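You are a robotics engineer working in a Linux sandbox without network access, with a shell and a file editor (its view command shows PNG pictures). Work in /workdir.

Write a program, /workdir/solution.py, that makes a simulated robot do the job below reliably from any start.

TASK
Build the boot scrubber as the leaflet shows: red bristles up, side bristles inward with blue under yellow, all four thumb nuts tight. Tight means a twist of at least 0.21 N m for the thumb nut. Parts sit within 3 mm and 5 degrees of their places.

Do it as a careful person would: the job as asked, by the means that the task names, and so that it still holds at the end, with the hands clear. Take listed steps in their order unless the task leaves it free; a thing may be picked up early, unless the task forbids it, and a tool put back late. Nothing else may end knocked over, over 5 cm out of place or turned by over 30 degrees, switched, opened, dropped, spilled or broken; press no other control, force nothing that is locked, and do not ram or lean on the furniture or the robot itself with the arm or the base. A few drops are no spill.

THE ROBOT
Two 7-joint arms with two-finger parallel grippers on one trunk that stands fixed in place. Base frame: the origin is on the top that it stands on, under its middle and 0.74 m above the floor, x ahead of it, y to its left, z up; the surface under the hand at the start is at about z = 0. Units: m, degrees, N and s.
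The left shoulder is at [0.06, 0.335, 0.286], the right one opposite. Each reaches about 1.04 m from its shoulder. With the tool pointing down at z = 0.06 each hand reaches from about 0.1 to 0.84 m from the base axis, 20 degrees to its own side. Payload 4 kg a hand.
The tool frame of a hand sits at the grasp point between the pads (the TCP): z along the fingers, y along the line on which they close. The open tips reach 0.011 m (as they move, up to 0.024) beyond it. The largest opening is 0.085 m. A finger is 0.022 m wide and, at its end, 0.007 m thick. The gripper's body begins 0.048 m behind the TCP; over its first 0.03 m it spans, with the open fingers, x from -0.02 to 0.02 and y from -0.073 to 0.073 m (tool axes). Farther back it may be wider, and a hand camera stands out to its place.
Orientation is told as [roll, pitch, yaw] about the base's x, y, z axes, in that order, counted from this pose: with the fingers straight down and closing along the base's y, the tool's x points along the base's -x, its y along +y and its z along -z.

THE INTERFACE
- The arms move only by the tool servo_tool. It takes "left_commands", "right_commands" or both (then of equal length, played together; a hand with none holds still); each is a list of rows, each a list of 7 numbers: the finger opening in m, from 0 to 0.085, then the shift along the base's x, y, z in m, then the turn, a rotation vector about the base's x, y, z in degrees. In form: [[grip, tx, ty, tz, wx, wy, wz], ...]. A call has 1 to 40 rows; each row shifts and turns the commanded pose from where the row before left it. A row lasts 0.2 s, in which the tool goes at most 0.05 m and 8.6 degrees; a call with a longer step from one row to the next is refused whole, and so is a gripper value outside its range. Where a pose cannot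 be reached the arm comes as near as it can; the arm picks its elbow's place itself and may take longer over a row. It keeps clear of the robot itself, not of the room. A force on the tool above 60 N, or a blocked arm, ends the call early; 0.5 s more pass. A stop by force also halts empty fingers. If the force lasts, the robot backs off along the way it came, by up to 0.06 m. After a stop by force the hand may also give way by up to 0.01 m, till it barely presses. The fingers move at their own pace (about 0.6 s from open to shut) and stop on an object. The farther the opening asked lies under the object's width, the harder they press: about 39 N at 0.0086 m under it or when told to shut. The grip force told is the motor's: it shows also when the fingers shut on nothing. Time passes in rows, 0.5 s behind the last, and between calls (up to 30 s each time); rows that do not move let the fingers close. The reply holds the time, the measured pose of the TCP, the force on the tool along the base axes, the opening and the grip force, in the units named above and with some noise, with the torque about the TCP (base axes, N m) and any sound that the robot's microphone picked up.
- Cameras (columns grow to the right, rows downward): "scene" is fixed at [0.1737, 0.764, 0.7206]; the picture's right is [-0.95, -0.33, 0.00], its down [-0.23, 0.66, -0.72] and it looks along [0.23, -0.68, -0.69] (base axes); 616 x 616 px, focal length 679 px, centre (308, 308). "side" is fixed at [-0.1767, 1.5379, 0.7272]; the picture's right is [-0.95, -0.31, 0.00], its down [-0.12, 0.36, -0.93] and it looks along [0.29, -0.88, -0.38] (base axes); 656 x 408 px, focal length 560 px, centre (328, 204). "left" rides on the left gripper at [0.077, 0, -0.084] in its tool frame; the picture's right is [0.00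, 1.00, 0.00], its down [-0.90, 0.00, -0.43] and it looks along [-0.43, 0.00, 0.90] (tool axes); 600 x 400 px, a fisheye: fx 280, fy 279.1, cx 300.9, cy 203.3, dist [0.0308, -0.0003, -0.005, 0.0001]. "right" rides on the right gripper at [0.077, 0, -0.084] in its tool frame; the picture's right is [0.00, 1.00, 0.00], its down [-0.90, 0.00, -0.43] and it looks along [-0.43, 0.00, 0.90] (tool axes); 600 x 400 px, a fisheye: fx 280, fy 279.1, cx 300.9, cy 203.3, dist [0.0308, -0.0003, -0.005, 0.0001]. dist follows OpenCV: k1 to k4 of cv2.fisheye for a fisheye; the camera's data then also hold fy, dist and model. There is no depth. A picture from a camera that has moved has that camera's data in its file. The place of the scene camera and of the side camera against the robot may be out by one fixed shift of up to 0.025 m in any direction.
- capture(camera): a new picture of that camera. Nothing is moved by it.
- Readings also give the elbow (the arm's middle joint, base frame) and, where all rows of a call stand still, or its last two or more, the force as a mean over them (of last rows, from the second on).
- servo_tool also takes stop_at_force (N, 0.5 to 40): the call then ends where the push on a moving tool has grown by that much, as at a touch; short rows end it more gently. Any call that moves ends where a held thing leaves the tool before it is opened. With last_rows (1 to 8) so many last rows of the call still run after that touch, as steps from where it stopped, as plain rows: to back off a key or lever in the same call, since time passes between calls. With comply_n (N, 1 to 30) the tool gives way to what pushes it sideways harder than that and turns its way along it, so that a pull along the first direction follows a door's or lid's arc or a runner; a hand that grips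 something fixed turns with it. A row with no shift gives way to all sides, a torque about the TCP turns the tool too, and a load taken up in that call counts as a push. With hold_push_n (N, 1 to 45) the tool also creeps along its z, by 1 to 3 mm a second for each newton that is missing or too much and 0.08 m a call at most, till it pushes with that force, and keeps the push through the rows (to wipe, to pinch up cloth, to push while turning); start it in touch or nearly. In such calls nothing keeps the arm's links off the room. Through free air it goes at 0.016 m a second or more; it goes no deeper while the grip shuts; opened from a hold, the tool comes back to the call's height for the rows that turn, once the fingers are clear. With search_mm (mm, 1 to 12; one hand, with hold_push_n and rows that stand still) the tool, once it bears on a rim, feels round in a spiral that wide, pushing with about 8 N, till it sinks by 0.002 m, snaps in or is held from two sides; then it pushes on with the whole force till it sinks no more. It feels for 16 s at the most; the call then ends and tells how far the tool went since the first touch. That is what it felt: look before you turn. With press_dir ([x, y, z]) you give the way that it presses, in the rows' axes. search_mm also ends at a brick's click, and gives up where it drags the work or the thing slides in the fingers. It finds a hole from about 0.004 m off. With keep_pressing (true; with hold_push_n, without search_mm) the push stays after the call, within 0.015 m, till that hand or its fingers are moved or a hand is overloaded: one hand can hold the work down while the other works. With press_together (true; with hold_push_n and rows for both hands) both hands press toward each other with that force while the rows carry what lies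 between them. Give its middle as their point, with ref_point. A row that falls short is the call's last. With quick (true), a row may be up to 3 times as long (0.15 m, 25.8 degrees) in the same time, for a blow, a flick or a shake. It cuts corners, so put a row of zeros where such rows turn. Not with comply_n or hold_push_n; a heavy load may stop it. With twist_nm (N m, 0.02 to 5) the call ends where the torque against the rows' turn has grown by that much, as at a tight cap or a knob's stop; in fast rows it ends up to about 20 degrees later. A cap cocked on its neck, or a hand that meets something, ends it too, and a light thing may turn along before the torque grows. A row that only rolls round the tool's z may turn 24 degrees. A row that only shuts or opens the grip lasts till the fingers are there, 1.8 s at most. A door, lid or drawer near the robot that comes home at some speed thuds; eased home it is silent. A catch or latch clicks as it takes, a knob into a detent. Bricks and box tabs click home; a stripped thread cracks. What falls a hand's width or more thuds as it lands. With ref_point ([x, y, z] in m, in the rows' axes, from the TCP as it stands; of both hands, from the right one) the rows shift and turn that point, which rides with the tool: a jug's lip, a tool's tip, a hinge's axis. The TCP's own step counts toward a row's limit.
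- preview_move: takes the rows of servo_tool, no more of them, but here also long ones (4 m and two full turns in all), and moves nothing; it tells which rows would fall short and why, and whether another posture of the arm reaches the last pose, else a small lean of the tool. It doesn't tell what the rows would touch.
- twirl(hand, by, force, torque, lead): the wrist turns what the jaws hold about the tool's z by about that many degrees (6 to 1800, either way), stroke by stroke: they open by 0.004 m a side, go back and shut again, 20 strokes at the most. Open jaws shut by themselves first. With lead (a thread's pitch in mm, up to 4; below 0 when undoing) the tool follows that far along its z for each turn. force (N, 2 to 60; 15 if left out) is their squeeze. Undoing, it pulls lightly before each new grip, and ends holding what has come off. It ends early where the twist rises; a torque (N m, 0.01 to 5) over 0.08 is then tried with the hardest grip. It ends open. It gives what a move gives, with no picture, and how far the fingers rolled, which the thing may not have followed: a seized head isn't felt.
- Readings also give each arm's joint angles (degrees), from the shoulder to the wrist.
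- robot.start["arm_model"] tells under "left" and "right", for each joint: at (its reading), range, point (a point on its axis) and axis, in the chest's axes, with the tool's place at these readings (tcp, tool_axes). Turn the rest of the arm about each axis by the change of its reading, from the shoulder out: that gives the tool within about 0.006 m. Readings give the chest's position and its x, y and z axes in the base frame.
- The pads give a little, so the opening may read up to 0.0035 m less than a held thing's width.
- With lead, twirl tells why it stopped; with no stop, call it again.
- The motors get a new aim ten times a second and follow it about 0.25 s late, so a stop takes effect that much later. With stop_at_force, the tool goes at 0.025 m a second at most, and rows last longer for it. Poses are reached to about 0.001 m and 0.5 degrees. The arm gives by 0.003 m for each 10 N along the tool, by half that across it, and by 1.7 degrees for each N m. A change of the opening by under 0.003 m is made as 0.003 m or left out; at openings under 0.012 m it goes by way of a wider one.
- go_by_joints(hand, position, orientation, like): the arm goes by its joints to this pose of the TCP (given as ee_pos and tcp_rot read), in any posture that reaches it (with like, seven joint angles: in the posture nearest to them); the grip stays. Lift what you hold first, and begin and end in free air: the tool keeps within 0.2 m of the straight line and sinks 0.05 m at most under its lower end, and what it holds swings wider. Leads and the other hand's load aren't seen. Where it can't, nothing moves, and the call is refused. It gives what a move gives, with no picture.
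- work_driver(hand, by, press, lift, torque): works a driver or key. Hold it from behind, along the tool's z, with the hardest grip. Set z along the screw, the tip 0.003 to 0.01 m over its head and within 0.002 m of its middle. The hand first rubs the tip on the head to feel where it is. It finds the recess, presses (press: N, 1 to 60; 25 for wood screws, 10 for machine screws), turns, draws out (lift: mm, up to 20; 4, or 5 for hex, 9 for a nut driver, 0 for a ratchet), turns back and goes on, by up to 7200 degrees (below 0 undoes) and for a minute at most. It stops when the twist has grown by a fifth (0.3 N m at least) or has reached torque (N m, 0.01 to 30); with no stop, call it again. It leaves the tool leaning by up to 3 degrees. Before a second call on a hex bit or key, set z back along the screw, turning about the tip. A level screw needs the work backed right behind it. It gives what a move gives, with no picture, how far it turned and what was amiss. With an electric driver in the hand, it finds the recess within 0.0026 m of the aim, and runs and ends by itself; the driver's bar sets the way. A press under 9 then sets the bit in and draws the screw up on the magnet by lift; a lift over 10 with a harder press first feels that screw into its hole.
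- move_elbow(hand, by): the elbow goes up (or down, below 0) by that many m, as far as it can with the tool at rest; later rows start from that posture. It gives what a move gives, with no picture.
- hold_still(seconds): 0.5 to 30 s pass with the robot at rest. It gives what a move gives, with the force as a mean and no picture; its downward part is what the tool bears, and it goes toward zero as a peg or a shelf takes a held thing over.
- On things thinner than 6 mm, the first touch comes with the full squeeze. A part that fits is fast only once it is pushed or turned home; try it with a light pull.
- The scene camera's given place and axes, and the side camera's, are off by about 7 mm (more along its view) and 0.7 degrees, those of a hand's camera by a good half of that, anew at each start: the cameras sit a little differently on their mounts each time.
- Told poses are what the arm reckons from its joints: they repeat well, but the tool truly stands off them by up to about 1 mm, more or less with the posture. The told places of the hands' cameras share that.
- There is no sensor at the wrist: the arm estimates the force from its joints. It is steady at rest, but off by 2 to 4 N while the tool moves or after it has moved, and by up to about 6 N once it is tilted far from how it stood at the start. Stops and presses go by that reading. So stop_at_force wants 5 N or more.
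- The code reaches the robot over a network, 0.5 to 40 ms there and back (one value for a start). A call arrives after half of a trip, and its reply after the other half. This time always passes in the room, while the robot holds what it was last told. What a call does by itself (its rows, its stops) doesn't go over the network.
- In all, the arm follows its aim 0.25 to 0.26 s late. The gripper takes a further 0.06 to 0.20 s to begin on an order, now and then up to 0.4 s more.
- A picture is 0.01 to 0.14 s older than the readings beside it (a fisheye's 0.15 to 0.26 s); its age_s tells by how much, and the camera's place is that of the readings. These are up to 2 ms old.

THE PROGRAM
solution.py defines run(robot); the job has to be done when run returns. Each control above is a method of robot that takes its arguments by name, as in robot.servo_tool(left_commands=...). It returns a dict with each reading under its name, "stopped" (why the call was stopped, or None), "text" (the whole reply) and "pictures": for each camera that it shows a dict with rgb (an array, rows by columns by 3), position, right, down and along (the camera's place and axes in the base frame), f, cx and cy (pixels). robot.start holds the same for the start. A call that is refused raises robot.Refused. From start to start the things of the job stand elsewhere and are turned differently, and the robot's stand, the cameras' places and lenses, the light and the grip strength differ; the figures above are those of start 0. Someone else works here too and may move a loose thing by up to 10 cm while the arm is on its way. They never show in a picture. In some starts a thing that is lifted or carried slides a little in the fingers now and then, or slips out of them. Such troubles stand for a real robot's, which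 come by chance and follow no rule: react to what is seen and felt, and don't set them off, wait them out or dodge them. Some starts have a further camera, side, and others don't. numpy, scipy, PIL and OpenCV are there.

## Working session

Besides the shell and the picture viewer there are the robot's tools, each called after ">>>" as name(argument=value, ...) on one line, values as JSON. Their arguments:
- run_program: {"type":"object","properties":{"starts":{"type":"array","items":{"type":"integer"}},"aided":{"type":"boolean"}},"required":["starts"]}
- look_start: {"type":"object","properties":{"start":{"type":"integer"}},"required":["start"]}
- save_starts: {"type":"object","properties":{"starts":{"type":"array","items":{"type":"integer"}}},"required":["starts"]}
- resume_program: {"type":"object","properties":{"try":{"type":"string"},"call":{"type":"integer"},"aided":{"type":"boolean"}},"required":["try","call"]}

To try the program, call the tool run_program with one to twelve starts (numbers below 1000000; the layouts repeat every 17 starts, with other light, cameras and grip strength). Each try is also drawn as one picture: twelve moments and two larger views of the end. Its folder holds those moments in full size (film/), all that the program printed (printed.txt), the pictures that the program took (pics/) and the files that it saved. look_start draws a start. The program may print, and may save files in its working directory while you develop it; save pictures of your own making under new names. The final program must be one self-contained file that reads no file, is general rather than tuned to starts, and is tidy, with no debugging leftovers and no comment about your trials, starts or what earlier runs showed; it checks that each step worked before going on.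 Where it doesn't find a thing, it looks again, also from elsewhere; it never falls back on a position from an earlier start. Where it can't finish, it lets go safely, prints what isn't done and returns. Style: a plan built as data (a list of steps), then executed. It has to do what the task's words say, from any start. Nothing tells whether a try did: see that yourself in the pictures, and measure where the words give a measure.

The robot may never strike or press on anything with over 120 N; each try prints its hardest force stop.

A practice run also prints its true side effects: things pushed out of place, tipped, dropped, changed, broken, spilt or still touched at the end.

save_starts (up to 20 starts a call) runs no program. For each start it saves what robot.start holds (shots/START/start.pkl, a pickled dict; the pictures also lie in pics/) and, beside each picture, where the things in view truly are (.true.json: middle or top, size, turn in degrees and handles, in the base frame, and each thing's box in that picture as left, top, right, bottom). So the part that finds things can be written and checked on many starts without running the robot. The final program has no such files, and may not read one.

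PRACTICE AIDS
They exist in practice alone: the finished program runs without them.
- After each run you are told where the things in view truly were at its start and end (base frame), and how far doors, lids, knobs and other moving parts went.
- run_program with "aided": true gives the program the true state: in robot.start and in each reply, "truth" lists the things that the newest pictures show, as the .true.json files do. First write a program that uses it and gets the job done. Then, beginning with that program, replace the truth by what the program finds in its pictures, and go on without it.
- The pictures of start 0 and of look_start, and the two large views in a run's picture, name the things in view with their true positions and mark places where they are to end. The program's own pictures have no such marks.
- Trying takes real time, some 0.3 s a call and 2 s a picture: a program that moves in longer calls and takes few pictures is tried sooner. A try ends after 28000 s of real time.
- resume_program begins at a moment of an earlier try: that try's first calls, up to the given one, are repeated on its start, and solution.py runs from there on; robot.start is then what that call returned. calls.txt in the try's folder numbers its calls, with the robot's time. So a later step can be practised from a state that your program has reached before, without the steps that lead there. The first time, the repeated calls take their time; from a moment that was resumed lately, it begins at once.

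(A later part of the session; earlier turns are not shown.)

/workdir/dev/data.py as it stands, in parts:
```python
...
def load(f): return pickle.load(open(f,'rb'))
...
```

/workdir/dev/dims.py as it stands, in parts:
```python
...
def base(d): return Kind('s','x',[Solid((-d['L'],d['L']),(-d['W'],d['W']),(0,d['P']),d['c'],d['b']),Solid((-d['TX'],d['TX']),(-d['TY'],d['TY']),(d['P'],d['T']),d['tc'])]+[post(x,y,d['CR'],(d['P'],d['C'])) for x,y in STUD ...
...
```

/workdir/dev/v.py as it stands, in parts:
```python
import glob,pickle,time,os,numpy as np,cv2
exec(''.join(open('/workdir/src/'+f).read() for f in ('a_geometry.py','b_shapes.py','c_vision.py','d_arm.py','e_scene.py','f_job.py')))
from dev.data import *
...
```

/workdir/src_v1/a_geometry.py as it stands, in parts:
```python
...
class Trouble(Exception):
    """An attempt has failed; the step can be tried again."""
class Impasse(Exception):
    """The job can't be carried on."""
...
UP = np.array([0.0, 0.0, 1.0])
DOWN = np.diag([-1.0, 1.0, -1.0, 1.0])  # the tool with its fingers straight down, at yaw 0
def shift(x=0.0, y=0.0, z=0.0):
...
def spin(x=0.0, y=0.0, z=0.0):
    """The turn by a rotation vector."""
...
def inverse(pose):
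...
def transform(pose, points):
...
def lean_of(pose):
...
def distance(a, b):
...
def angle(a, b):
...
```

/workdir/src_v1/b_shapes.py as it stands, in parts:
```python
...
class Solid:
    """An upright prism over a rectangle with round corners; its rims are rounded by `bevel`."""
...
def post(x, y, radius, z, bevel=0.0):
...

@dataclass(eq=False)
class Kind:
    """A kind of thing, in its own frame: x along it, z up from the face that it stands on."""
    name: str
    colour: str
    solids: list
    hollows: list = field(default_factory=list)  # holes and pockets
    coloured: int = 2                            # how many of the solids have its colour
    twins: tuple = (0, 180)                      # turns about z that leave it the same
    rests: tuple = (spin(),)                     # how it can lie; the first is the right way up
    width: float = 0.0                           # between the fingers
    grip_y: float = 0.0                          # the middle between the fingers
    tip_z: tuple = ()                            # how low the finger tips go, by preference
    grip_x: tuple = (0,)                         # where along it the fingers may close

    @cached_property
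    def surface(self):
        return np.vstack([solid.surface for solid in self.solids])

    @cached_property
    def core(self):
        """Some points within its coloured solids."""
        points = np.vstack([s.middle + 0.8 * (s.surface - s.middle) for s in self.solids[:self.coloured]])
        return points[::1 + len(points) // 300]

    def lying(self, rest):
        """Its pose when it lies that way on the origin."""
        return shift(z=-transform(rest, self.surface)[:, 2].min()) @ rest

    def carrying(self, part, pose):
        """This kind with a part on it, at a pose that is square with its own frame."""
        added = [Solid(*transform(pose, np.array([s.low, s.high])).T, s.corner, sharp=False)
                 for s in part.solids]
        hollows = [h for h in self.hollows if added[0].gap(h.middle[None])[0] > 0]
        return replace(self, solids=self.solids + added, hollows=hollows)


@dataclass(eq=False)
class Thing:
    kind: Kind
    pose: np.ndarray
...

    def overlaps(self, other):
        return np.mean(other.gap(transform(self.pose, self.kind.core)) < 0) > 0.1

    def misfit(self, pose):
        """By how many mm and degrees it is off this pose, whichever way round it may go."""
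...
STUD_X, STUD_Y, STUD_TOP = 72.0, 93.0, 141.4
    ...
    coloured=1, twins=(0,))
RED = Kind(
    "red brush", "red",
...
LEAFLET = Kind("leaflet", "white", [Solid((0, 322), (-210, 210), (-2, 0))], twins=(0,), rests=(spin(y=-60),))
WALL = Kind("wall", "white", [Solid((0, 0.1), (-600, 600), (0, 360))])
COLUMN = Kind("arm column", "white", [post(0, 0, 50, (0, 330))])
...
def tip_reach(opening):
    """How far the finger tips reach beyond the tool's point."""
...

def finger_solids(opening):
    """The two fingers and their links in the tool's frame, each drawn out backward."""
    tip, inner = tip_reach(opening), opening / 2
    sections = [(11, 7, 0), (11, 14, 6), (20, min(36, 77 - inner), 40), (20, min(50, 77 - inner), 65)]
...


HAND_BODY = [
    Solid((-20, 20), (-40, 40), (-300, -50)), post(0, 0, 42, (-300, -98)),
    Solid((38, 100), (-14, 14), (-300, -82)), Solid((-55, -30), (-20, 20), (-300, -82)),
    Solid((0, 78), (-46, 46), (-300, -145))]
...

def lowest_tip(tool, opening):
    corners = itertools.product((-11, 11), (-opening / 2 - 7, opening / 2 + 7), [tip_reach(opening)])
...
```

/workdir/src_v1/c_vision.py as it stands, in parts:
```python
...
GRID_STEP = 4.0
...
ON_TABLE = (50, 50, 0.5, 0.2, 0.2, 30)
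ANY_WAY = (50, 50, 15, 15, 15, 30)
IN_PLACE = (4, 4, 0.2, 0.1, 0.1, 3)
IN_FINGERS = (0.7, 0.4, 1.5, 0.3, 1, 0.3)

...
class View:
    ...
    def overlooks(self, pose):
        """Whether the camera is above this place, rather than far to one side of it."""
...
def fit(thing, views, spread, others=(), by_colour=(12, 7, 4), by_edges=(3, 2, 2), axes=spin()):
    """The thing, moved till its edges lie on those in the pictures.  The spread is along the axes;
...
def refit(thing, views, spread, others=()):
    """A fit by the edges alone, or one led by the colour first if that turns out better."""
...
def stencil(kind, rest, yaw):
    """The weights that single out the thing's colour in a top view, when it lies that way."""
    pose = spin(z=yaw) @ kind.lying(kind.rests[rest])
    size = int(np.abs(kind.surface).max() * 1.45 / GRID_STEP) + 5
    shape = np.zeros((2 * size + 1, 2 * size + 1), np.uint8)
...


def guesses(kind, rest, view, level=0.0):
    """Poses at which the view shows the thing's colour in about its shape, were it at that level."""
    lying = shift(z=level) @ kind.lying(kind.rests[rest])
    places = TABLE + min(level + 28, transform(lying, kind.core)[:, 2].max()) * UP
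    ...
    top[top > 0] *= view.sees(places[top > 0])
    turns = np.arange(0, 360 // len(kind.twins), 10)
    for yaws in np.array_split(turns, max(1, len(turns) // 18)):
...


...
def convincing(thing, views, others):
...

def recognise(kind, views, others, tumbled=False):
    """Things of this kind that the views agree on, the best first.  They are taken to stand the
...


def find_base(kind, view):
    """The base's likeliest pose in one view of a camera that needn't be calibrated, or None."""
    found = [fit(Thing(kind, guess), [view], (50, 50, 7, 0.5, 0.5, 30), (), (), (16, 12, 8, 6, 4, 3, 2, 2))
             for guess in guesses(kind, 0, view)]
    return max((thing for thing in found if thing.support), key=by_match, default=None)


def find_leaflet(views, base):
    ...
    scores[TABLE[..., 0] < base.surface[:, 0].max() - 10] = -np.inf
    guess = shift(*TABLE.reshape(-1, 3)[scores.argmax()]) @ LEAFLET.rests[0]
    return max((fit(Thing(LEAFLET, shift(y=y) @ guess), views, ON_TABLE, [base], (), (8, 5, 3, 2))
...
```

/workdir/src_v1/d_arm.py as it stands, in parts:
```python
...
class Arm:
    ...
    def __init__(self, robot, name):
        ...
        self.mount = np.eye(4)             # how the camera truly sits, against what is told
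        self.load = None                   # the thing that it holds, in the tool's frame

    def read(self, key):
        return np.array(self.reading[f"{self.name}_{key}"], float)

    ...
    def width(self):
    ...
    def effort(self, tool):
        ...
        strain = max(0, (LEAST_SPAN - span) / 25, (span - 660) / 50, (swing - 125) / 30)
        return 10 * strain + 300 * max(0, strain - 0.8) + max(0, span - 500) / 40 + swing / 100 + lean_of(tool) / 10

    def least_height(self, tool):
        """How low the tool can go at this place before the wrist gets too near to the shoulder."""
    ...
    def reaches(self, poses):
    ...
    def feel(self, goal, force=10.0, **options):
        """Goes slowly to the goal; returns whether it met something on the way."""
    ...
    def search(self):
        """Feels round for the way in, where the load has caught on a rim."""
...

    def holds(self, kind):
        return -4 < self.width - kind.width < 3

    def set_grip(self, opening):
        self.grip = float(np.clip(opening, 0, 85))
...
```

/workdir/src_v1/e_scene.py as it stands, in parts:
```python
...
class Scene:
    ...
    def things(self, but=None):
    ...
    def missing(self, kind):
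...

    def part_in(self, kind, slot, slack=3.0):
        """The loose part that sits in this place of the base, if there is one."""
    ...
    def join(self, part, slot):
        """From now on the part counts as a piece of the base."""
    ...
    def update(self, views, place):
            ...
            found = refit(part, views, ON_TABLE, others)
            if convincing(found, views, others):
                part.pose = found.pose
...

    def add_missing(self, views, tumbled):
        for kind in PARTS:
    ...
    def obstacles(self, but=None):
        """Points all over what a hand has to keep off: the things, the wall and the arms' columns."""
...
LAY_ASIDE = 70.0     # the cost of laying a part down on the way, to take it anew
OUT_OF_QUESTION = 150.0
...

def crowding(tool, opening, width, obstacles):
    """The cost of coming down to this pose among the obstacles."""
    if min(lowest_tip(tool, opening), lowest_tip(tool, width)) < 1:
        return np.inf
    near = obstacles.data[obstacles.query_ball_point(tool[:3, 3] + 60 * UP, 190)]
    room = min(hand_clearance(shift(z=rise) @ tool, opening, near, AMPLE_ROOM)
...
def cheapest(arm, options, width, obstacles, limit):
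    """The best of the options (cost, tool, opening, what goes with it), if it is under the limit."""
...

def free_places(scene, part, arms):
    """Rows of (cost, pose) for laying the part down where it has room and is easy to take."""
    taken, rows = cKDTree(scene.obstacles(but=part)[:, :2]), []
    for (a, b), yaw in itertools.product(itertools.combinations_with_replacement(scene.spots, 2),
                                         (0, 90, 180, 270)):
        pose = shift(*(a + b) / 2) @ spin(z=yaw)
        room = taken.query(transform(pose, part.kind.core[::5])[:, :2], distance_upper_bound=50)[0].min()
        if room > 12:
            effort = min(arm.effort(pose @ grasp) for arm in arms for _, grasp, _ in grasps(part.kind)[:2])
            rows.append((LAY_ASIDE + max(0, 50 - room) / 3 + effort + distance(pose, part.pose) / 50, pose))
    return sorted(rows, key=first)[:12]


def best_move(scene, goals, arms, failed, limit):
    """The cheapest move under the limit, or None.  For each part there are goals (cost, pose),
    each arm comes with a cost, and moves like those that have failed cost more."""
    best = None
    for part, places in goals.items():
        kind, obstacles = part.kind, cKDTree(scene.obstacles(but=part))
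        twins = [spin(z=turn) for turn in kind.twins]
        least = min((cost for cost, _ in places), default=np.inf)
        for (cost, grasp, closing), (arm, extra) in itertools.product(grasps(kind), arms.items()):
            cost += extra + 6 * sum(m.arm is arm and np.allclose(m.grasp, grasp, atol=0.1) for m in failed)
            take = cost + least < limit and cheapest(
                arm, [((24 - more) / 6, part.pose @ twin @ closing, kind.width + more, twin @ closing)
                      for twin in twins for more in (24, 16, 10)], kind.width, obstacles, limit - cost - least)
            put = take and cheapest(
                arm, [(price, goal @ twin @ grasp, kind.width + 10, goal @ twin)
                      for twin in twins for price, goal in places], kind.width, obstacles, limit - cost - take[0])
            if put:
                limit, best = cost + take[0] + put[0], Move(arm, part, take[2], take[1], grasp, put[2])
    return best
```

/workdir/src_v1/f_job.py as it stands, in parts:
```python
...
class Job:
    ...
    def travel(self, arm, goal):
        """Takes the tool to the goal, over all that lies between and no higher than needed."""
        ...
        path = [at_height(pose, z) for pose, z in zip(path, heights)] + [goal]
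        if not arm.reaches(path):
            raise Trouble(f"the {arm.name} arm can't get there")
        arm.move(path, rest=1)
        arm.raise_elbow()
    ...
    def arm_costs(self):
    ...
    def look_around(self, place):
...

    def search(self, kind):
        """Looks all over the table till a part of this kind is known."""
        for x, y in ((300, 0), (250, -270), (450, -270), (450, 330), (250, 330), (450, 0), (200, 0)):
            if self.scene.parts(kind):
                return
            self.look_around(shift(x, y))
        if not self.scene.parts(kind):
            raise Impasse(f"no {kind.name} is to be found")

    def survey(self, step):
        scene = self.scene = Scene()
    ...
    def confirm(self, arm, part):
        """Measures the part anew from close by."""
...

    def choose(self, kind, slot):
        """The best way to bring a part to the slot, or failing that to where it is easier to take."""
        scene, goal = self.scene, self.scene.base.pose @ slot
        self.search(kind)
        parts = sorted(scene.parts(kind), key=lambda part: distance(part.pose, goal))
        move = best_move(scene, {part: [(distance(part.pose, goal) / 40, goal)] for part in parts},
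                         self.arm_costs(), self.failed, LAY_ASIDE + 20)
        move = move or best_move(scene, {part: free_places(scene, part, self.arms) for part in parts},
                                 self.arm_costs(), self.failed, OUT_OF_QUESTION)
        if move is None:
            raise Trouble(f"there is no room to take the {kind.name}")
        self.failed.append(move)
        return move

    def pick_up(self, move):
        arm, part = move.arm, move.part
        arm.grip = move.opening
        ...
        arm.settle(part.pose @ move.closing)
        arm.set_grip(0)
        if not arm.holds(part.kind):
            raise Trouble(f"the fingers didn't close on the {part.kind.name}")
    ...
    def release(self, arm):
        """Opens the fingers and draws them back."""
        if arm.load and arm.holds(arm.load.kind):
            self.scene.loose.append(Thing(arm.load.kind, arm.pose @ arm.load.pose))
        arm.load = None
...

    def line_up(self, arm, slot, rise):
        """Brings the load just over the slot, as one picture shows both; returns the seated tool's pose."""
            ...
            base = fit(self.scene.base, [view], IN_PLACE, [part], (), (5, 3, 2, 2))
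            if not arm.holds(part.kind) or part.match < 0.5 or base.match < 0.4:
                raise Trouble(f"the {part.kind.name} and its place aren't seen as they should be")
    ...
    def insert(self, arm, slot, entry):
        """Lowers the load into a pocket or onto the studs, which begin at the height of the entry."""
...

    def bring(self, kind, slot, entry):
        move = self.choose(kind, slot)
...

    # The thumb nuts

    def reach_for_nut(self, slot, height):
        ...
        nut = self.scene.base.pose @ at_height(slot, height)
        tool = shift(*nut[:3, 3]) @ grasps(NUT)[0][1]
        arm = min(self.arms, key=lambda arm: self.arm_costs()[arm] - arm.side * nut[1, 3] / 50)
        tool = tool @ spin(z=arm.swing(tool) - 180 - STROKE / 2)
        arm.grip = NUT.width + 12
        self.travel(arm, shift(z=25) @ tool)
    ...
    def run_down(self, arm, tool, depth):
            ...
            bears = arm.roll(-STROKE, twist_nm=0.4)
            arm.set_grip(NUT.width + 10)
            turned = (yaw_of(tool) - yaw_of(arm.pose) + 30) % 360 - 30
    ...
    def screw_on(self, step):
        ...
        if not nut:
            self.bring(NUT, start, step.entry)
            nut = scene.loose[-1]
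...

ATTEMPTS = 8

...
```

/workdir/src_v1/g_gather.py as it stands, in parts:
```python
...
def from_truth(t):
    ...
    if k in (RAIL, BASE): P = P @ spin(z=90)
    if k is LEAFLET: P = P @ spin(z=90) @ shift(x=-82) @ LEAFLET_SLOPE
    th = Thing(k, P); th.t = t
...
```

View /workdir/dev/a.png

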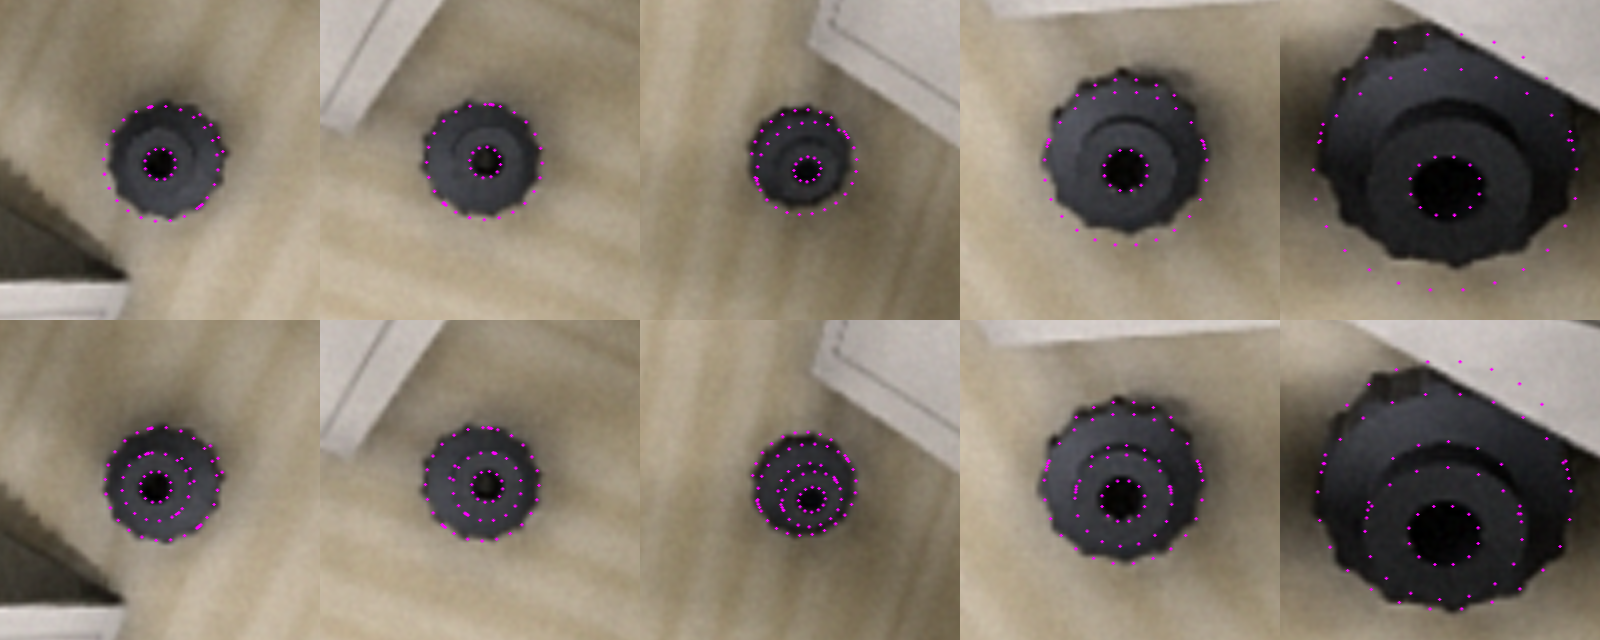

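```bash
cd /workdir && cat > dev/ed.py <<'EOF'
def sub(f,a,b):
    f='/workdir/src/'+f; s=open(f).read(); assert s.count(a)==1,(f,a,s.count(a)); open(f,'w').write(s.replace(a,b))
def between(f,a,b,new):
    f='/workdir/src/'+f; s=open(f).read(); assert s.count(a)==1,(f,a,s.count(a)); i=s.index(a); j=s.index(b,i) if b else len(s); open(f,'w').write(s[:i]+new+s[j:])
EOF
python3 - <<'EOF'
from dev.ed import *
f='b_shapes.py'
between(f,'@dataclass(eq=False)\nclass Kind:','    def carrying(','''@dataclass(frozen=True)
class Rest:
    """A way that a thing can lie, and how it is taken from there, the fingers closing along y."""
    width: float = 0.0       # between the fingers
    tip_z: tuple = ()        # how low the finger tips go, by preference
    turn: tuple = (0, 0, 0)  # from the right way up
    righting: tuple = ()     # turns after any of which it falls nearer to the right way up
    pitches: tuple = (0, -8, 8, -15, 15, -22, 22)  # of the tool, about y


@dataclass(eq=False)
class Kind:
    """A kind of thing, in its own frame: x along it, z up from the face that it stands on."""
    name: str
    colour: str
    solids: list
    hollows: list = field(default_factory=list)  # holes and pockets
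    rests: tuple = (Rest(),)                     # the first is the right way up
    coloured: int = 2                            # how many of the solids have its colour
    twins: tuple = (0, 180)                      # turns about z that leave it the same
    grip_x: tuple = (0,)                         # where along it the fingers may close

    @cached_property
    def surface(self):
        points = np.vstack([solid.surface for solid in self.solids])
        for hollow in self.hollows:
            points = points[hollow.gap(points) > 1e-6]
        return points

    @cached_property
    def core(self):
        """Some points within its coloured solids."""
        points = np.vstack([s.middle + 0.8 * (s.surface - s.middle) for s in self.solids[:self.coloured]])
        return points[::1 + len(points) // 300]

    def lying(self, turn):
        """Its pose when it is turned so and put down on the origin."""
        x = transform(turn, self.solids[0].middle)[0]
        _, y, z = transform(turn, self.surface).T
        return shift(-x, -(y.min() + y.max()) / 2, -z.min()) @ turn

''')
sub(f,'''    def overlaps(self, other):''','''    def rest(self):
        """The rest that is nearest to how it lies, and the turns about its z that bring it there."""
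        rests, twins = self.kind.rests, [spin(z=turn) for turn in self.kind.twins]
        level = np.array([[(self.pose @ twin)[2, :3] @ spin(*rest.turn)[2, :3] for twin in twins] for rest in rests])
        best = level.max(1).argmax()
        return rests[best], [twin for twin, up in zip(twins, level[best]) if up > level.max() - 0.01]

    @property
    def upright(self):
        return self.rest()[0] is self.kind.rests[0]

    def overlaps(self, other):''')
between(f,'RED = Kind(','WALL = Kind(','''ROLL_BACK, ROLL_OVER = [(-50, 0, 0)], [(-50, 0, 0), (50, 0, 0)]
RED = Kind(
    "red brush", "red",
    [Solid((-50, 50), (-20, 20), (0, 18), 4, 0.6), Solid((-46, 46), (-17, 17), (18, 39), sharp=False)],
    rests=(Rest(40, (11.5,)), Rest(39, (21,), (90, 0, 0), ROLL_BACK), Rest(40, (22,), (180, 0, 0), ROLL_OVER)),
    grip_x=(0, -10, 10, -20, 20))
BAR = Kind(
    "mud bar", "steel",
    [Solid((-54.4, 54.4), (-12, 12), (0, 6), 1, 0.5, gloss=1),
     Solid((-54.4, 54.4), (-3, 3), (6, 44), 1, 1, gloss=1)],
    rests=(Rest(6, (15, 26)), Rest(44, (2,), (102, 0, 0), [(-78, 0, 0)])),
    grip_x=(0, -12, 12, -24, 24))
BLUE, YELLOW = (Kind(
    colour + " brush", colour,
    [Solid((-90, 90), (-15, 15), (0, 32), 4.5, 0.9), Solid((-55, 55), (15, 37), (4, 28), sharp=False)],
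    [post(x, 0, 5, (0, 32)) for x in (-STUD_X, STUD_X)],
    (Rest(52, (8, 17)), Rest(32, (17,), (90, 0, 0), [(-56, 0, 0)]), Rest(32, (26,), (-90, 0, 0), [(50, 0, 0)])),
    twins=(0,), grip_x=(0, -12, 12, -24, 24, -36, 36))
    for colour in ("blue", "yellow"))
RAIL = Kind(
    "rail", "green",
    [Solid((-90, 90), (-14, 14), (0, 12), 4.4, 1)],
    [post(x, 0, 5, (0, 12)) for x in (-STUD_X, STUD_X)],
    (Rest(28, (2.2, 5)), Rest(12, (16,), (90, 0, 0), ROLL_BACK)),
    grip_x=(0, -12, 12, -24, 24, -36, 36))
NUT_WIDTH = 30.4
NUT = Kind(
    "thumb nut", "dark",
    [post(0, 0, 14.9, (6.2, 15.6), 0.3), post(0, 0, 8.8, (0, 6.2))],
    [post(0, 0, 4, (0, 15.6))],
    (Rest(NUT_WIDTH, (2.5, 6)),
     Rest(NUT_WIDTH, (5,), (0, 45, 0), [(0, -45, 0)], (15, 22, 30)),
     Rest(NUT_WIDTH, (6,), (0, 90, 0), [(0, -80, 0)], (30, 40, 50)),
     Rest(NUT_WIDTH, (2,), (0, 180, 0), [(0, -90, 0)], (40, 45, 50))),
    twins=tuple(range(0, 360, 20)))
LEAFLET = Kind("leaflet", "white", [Solid((0, 322), (-210, 210), (-2, 0))], twins=(0,))
LEAFLET_SLOPE = spin(y=-60)
''')
sub(f,'''@dataclass(frozen=True)
class Rest:''','''@dataclass(eq=False)
class Rest:''')
between(f,'def lowest_tip(',None,'''def lowest(tool, opening):
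    """The height of the hand's lowest point."""
    up = tool[2, :3]
    return tool[2, 3] + min(up @ s.middle - np.abs(up) @ s.half for s in finger_solids(opening) + HAND_BODY)


''')
sub(f,'def finger_solids(opening):','@lru_cache(maxsize=256)\ndef finger_solids(opening):')

f='c_vision.py'
sub(f,'''    pose = spin(z=yaw) @ kind.lying(kind.rests[rest])
    size = int(np.abs(kind.surface).max() * 1.45 / GRID_STEP) + 5''','''    pose = spin(z=yaw) @ kind.lying(spin(*rest.turn))
    size = int(np.abs(kind.surface).max() * 1.45 / GRID_STEP) + 5''')
sub(f,"lying = shift(z=level) @ kind.lying(kind.rests[rest])","lying = shift(z=level) @ kind.lying(spin(*rest.turn))")
sub(f,"turns = np.arange(0, 360 // len(kind.twins), 10)","turns = np.arange(0, 360 // len(Thing(kind, lying).rest()[1]), 10)")
sub(f,"for guess in guesses(kind, 0, view)]","for guess in guesses(kind, kind.rests[0], view)]")
sub(f,"@ LEAFLET.rests[0]","@ LEAFLET_SLOPE")
sub(f,"ANY_WAY = (50, 50, 15, 15, 15, 30)\n","ANY_WAY = (50, 50, 15, 15, 15, 30)\nPROPPED = (10, 10, 0.5, 5, 5, 5)\n")
between(f,'def recognise(','def find_base(','''def headroom(thing, others):
    """How far the thing is from touching the table or another thing; below zero if it is in one."""
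    return min([thing.surface[:, 2].min()] + [other.gap(thing.surface).min() for other in others])


def fit_propped(thing, views, others):
    """The fit for a thing that may lean or lie on others; it has to touch something."""
    thing = refit(thing, views, ANY_WAY, others)
    for _ in range(3):
        gap = headroom(thing, others)
        if abs(gap) < 1.5 or thing.match < 0.4:
            break
        thing = fit(Thing(thing.kind, shift(z=-gap) @ thing.pose), views, PROPPED, others, (), (4, 3, 2, 2))
    thing.match -= 0.1 + 0.02 * abs(headroom(thing, others))
    return thing


def recognise(kind, views, others, tumbled=False):
    """Things of this kind that the views agree on, the best first.  They are taken to stand the
    right way up on the table, or else to have tumbled and to lie anyhow, also on other things."""
    ways = itertools.product((0, 10, 45, 80, 115), kind.rests) if tumbled else [(0, kind.rests[0])]
    found = []
    for level, rest in ways:
        tried = []
        for guess in (guess for view in views for guess in guesses(kind, rest, view, level)):
            thing, near = Thing(kind, guess), [view for view in views if view.overlooks(guess)]
            if len(near) < 2 or any(max(thing.misfit(pose)) < 8 for pose in tried) or headroom(thing, others) > 25:
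                continue
            thing = fit_propped(thing, near, others) if level else refit(thing, near, ON_TABLE, others)
            tried.append(guess)
            if convincing(thing, near, others):
                tried.append(thing.pose)
                found.append(thing)
    found.sort(key=by_match, reverse=True)
    return [thing for n, thing in enumerate(found) if not any(map(thing.overlaps, found[:n]))]


''')

f='d_arm.py'
sub(f,'''        self.load = None                   # the thing that it holds, in the tool's frame
''','''        self.load = None                   # the thing that it holds, in the tool's frame
        self.load_width = 0.0
        self.barred = []                   # poses that it couldn't reach
''')
between(f,"        return 10 * strain + 300","    def least_height",'''        barred = sum(np.hypot(*(tool - pose)[:2, 3]) < 40 and angle(tool, pose) < 10 for pose in self.barred)
        return (10 * strain + 300 * max(0, strain - 0.8) + 15 * barred
                + max(0, span - 500) / 40 + swing / 100 + lean_of(tool) / 10)

''')
between(f,"    def holds(self, kind):","    def set_grip",'''    def holds(self):
        return -4 < self.width - self.load_width < 3

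    def take(self, width):
        """Shuts the fingers; returns whether they have found something of this width."""
        self.load_width = width
        self.set_grip(0)
        return self.holds()

''')

f='e_scene.py'
sub(f,"slot, slack=3.0):","slot, slack=2.5):")
between(f,"            if convincing(found, views, others):","    def add_missing",'''            if found.match > 0.7 and convincing(found, views, others):
                part.pose = found.pose
            elif found.shown >= 2:
                self.loose.remove(part)
        self.add_missing(views, tumbled=True)

''')
between(f,"@dataclass\nclass Move:","def crowding(",'''@dataclass
class Grasp:
    """A way to hold a part; the tool's poses are in the part's frame."""
    cost: float
    width: float
    held: np.ndarray     # the tool once the part is held
    closing: np.ndarray  # the tool as the fingers close
    endings: list        # how the part may be let go, in the frame of the place that it goes to


@dataclass
class Move:
    """A way to take a part and to bring it somewhere."""
    arm: Arm
    part: Thing
    grasp: Grasp
    closing: np.ndarray  # the tool as the fingers close, in the part's frame
    opening: float
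    goal: np.ndarray     # the part as it is let go


def first(row):
    return row[0]


@lru_cache(maxsize=None)
def grasps(kind, rest):
    """The ways to take a part that lies so, the cheapest first."""
    found, lying = [], kind.lying(spin(*rest.turn))
    righted = [kind.lying(spin(*turn) @ spin(*rest.turn)) for turn in rest.righting]
    for x, flip, pitch, (rank, z) in itertools.product(
            kind.grip_x, (0, 180) if len(kind.twins) == 1 or righted else (0,), rest.pitches, enumerate(rest.tip_z)):
        corner = 11 * np.clip(pitch / 45, -1, 1)  # the more it is pitched, the nearer to the tips' low corner
        tips = inverse(lying) @ shift(x, 0, z + abs((11 - abs(corner)) * np.sin(np.radians(pitch))))
        tool = spin(y=pitch) @ shift(x=-corner) @ spin(z=flip) @ DOWN @ shift(z=-tip_reach(rest.width))
        endings = [shift(z=max(0, 2 - lowest(pose @ tips @ tool, rest.width + 10))) @ pose for pose in righted]
        for roll in (0, -12, 12, -22, 22):
            cost = abs(x) / 10 + abs(pitch) / 10 + 15 * rank + 1.5 * abs(roll) + sum(
                (raised - pose)[2, 3] for raised, pose in zip(endings[:1], righted))
            found.append(Grasp(cost, rest.width, tips @ tool, tips @ spin(x=roll) @ tool,
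                               endings or [spin(z=turn) for turn in kind.twins]))
    return sorted(found, key=lambda grasp: grasp.cost)


''')
sub(f,"min(lowest_tip(tool, opening), lowest_tip(tool, width)) < 1","min(lowest(tool, opening), lowest(tool, width)) < 1")
sub(f,"tool[:3, 3] + 60 * UP, 190)","tool[:3, 3] - 60 * tool[:3, 2], 190)")
between(f,"def free_places(",None,'''def free_places(scene, part, arms):
    """Rows of (cost, pose) for laying the part down where it has room and is easy to take."""
    taken, rows = cKDTree(scene.obstacles(but=part)[:, :2]), []
    for (a, b), yaw in itertools.product(itertools.combinations_with_replacement(scene.spots, 2),
                                         (0, 90, 180, 270)):
        pose = shift(*(a + b) / 2) @ spin(z=yaw)
        room = taken.query(transform(pose, part.kind.core[::5])[:, :2], distance_upper_bound=60)[0].min()
        if room > 12:
            grasp = grasps(part.kind, part.kind.rests[0])[0]
            effort = min(arm.effort(pose @ spin(z=turn) @ grasp.held) for arm in arms for turn in (0, 180))
            rows.append((LAY_ASIDE + max(0, 60 - room) / 3 + effort + distance(pose, part.pose) / 50, pose))
    return sorted(rows, key=first)[:12 if part.upright else 120]


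def best_move(scene, goals, arms, failed, limit):
    """The cheapest move under the limit, or None.  For each part there are goals (cost, pose),
    each arm comes with a cost, and moves like those that have failed cost more."""
    best = None
    for part, places in goals.items():
        (rest, twins), obstacles = part.rest(), cKDTree(scene.obstacles(but=part))
        least = min((cost for cost, _ in places), default=np.inf)
        for grasp, arm in itertools.product(grasps(part.kind, rest), arms):
            cost = grasp.cost + arms[arm] + 6 * sum(
                move.arm is arm and np.allclose(move.grasp.held, grasp.held, atol=0.1) for move in failed)
            take = cost + least < limit and cheapest(
                arm, [((24 - more) / 6, part.pose @ twin @ grasp.closing, rest.width + more, twin @ grasp.closing)
                      for twin in twins for more in (24, 16, 10)], rest.width, obstacles, limit - cost - least)
            put = take and cheapest(
                arm, [(price, goal @ ending @ grasp.held, rest.width + 10, goal @ ending) for ending in grasp.endings
                      for price, goal in places], rest.width, obstacles, limit - cost - take[0])
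            if put:
                limit, best = cost + take[0] + put[0], Move(arm, part, grasp, take[2], take[1], put[2])
    return best


''')

f='f_job.py'
sub(f,'''        if not arm.reaches(path):
''','''        if not arm.reaches(path):
            arm.barred.append(goal)
''')
between(f,"    def search(self, kind):","    def survey(",'''    def search(self, kind):
        """Looks all over the table till no part of this kind is missing."""
        for x, y in ((300, 0), (250, -270), (450, -270), (450, 330), (250, 330), (450, 0), (200, 0)):
            if self.scene.missing(kind):
                self.look_around(shift(x, y))
        if not self.scene.parts(kind):
            raise Impasse(f"no {kind.name} is to be found")

''')
between(f,"    def choose(self, kind, slot):","    def pick_up(",'''    def choose(self, kind, slot):
        """The best way to bring a part to the slot, or failing that to where it is easier to take."""
        scene, goal = self.scene, self.scene.base.pose @ slot
        self.search(kind)
        parts = sorted(scene.parts(kind), key=lambda part: distance(part.pose, goal))
        parts = [part for part in parts if scene.base.gap(part.surface).min() < 3] or parts
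        goals = {part: [(distance(part.pose, goal) / 40, goal)] for part in parts if part.upright}
        move = best_move(scene, goals, self.arm_costs(), self.failed, LAY_ASIDE + 20)
        move = move or best_move(scene, {part: free_places(scene, part, self.arms) for part in parts},
                                 self.arm_costs(), self.failed, OUT_OF_QUESTION)
        if move is None:
            raise Trouble(f"there is no room to take the {kind.name}")
        self.failed.append(move)
        return move

''')
between(f,"        arm.set_grip(0)\n        if not arm.holds(part.kind):","    def line_up(",'''        if not arm.take(move.grasp.width):
            raise Trouble(f"the fingers didn't close on the {part.kind.name}")
        self.scene.loose.remove(part)
        arm.load, self.taken_from = Thing(part.kind, inverse(move.grasp.held)), arm.pose
        if arm.feel(shift(z=25) @ arm.pose, force=20) or not arm.holds():
            raise Trouble(f"the {part.kind.name} didn't come along")

    def release(self, arm):
        """Opens the fingers and draws them back."""
        if arm.load and arm.holds():
            self.scene.loose.append(Thing(arm.load.kind, arm.pose @ arm.load.pose))
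        arm.load = None
        arm.set_grip(max(arm.grip, arm.width + 10))
        arm.move([shift(z=45) @ arm.pose if lean_of(arm.pose) < 35 else arm.pose @ shift(z=-45)])

    def put_down(self, arm, tool):
        self.travel(arm, shift(z=25) @ tool)
        arm.feel(shift(z=-0.5) @ tool, force=7)
        self.release(arm)

''')
sub(f,"if not arm.holds(part.kind) or part.match < 0.5","if not arm.holds() or part.match < 0.5")
between(f,"    def bring(self","    # The thumb nuts",'''    def bring(self, move, slot, entry):
        self.pick_up(move)
        if distance(move.goal, self.scene.base.pose @ slot) > 1:
            self.put_down(move.arm, move.goal @ move.grasp.held)
            raise Trouble(f"the {move.part.kind.name} had to be laid down for a better grip")
        self.insert(move.arm, inverse(self.scene.base.pose) @ move.goal, entry)

    def press_on(self, arm, tool, top):
        """Presses down with the tips of the shut fingers; returns how far above the top they are stopped."""
        tool = shift(z=top - lowest(tool, 0)) @ tool
        if arm is self.active and distance(arm.pose, tool) < 60:
            arm.move([shift(z=18) @ tool])
        else:
            self.travel(arm, shift(z=18) @ tool)
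        arm.set_grip(0)
        arm.feel(shift(z=-5) @ tool)
        above = arm.pose[2, 3] - tool[2, 3]
        arm.grip = 50
        arm.move([shift(z=25) @ arm.pose])
        return above

    def mount(self, step):
        scene, move = self.scene, self.choose(step.kind, step.slot)
        place, part = scene.base.pose @ step.slot, move.part
        if scene.part_in(step.kind, step.slot) is not part or distance(move.goal, place) > 1:
            self.bring(move, step.slot, step.entry)
            part = scene.loose[-1]
        tool = move.goal @ shift(y=-move.grasp.held[1, 3]) @ move.grasp.held
        above = self.press_on(move.arm, tool, transform(place, step.kind.surface)[:, 2].max())
        part.pose = shift(z=above if above > 2.5 else 0) @ place
        self.confirm(move.arm, part)
        if abs(above) > 2.5 or scene.part_in(step.kind, step.slot) is not part:
            raise Trouble(f"the {step.kind.name} isn't seated")
        scene.join(part, step.slot)

''')
sub(f,"@ grasps(NUT)[0][1]","@ grasps(NUT, NUT.rests[0])[0].held")
sub(f,"arm.grip = NUT.width + 12","arm.grip = NUT_WIDTH + 12")
sub(f,'''            arm.set_grip(0)
            if not arm.holds(NUT):''','''            if not arm.take(NUT_WIDTH):''')
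sub(f,"arm.set_grip(NUT.width + 10)","arm.set_grip(NUT_WIDTH + 10)")
sub(f,"self.bring(NUT, start, step.entry)","self.bring(self.choose(NUT, start), start, step.entry)")
sub(f,"if arm.load and arm.holds(arm.load.kind):\n            with","if arm.load and arm.holds():\n            with")
sub(f,"ATTEMPTS = 8","ATTEMPTS = 12")
EOF
sed -i 's/LEAFLET.rests\[0\]/LEAFLET_SLOPE/' dev/v.py
cat > dev/s2.py <<'EOF'
from dev.w import *
for k in (RED,BAR,BLUE,RAIL,NUT):
    for r in k.rests:
        L=k.lying(spin(*r.turn)); P=transform(L,k.surface); G=grasps(k,r)
        print(k.name,r.turn,'bbox',P.min(0),P.max(0),'n',len(G), 'twins',len(Thing(k,L).rest()[1]))
        if r.righting:
            for g in [g for g in G if np.allclose(g.held,g.closing)][:6 if k is NUT else 1]:
                print('    cost %.1f pick lean %.0f low %.1f'%(g.cost,lean_of(L@g.held),lowest(L@g.held,r.width)),[ 'put lean %.0f low %.1f partlow %.1f parttilt %.0f'%(lean_of(e@g.held),lowest(e@g.held,r.width+10),transform(e,k.surface)[:,2].min(),np.degrees(np.arccos(e[2,2]))) for e in g.endings])
EOF
python3 -m dev.s2
```

```text
red brush (0, 0, 0) bbox [-50. -20.   0.] [50. 20. 39.] n 175 twins 2
red brush (90, 0, 0) bbox [-50.  -19.5   0. ] [50.  19.5 40. ] n 350 twins 1
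    cost 0.0 pick lean 0 low 21.0 ['put lean 50 low 4.0 partlow 0.0 parttilt 40']
red brush (180, 0, 0) bbox [-50. -20.   0.] [50. 20. 39.] n 350 twins 2
    cost 0.0 pick lean 0 low 22.0 ['put lean 50 low 2.4 partlow 0.0 parttilt 130', 'put lean 50 low 2.4 partlow 0.0 parttilt 130']
mud bar (0, 0, 0) bbox [-54.4 -12.    0. ] [54.4 12.  44. ] n 350 twins 2
mud bar (102, 0, 0) bbox [-54.4  -23.08   0.  ] [54.4  23.08 24.72] n 350 twins 1
    cost 40.7 pick lean 0 low 2.0 ['put lean 78 low 2.0 partlow 40.7 parttilt 24']
blue brush (0, 0, 0) bbox [-90. -26.   0.] [90. 26. 32.] n 980 twins 1
blue brush (90, 0, 0) bbox [-90. -16.   0.] [90. 16. 52.] n 490 twins 1
    cost 4.3 pick lean 0 low 17.0 ['put lean 56 low 2.0 partlow 4.3 parttilt 34']
blue brush (-90, 0, 0) bbox [-90. -16.   0.] [90. 16. 52.] n 490 twins 1
    cost 0.0 pick lean 0 low 26.0 ['put lean 50 low 3.7 partlow 0.0 parttilt 40']
rail (0, 0, 0) bbox [-90. -14.   0.] [90. 14. 12.] n 490 twins 2
rail (90, 0, 0) bbox [-90.  -6.   0.] [90.  6. 28.] n 490 twins 1
    cost 2.2 pick lean 0 low 16.0 ['put lean 50 low 2.0 partlow 2.2 parttilt 40']
thumb nut (0, 0, 0) bbox [-14.9 -14.9   0. ] [14.9 14.9 15.6] n 70 twins 18
thumb nut (0, 45, 0) bbox [-13.93 -14.9    0.  ] [13.86 14.9  27.79] n 30 twins 1
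    cost 3.0 pick lean 30 low 5.0 ['put lean 15 low 2.1 partlow 0.0 parttilt 0']
    cost 3.0 pick lean 30 low 5.0 ['put lean 15 low 2.1 partlow 0.0 parttilt 0']
    cost 3.6 pick lean 22 low 5.0 ['put lean 23 low 2.0 partlow 1.4 parttilt 0']
    cost 3.6 pick lean 22 low 5.0 ['put lean 23 low 2.0 partlow 1.4 parttilt 0']
    cost 4.1 pick lean 15 low 5.0 ['put lean 30 low 2.0 partlow 2.6 parttilt 0']
    cost 4.1 pick lean 15 low 5.0 ['put lean 30 low 2.0 partlow 2.6 parttilt 0']
thumb nut (0, 90, 0) bbox [-10.9 -14.9   0. ] [ 4.7 14.9 29.8] n 30 twins 1
    cost 6.5 pick lean 50 low 6.0 ['put lean 30 low 2.0 partlow 1.5 parttilt 10']
    cost 6.5 pick lean 50 low 5.8 ['put lean 30 low 2.0 partlow 1.5 parttilt 10']
    cost 7.4 pick lean 30 low 6.0 ['put lean 50 low 2.0 partlow 4.4 parttilt 10']
    cost 7.8 pick lean 40 low 6.0 ['put lean 40 low 2.0 partlow 3.8 parttilt 10']
    cost 7.8 pick lean 40 low 6.0 ['put lean 40 low 2.0 partlow 3.8 parttilt 10']
    cost 8.3 pick lean 30 low 6.0 ['put lean 50 low 2.0 partlow 5.3 parttilt 10']
thumb nut (0, 180, 0) bbox [-14.9 -14.9   0. ] [14.9 14.9 15.6] n 30 twins 18
    cost 5.5 pick lean 50 low 2.0 ['put lean 40 low 2.0 partlow 0.5 parttilt 90']
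    cost 5.5 pick lean 50 low 1.8 ['put lean 40 low 2.0 partlow 0.5 parttilt 90']
    cost 6.4 pick lean 40 low 2.0 ['put lean 50 low 2.0 partlow 2.4 parttilt 90']
    cost 6.5 pick lean 45 low 2.0 ['put lean 45 low 2.0 partlow 2.0 parttilt 90']
    cost 6.5 pick lean 45 low 2.0 ['put lean 45 low 2.0 partlow 2.0 parttilt 90']
    cost 7.3 pick lean 40 low 2.0 ['put lean 50 low 2.0 partlow 3.3 parttilt 90']
```

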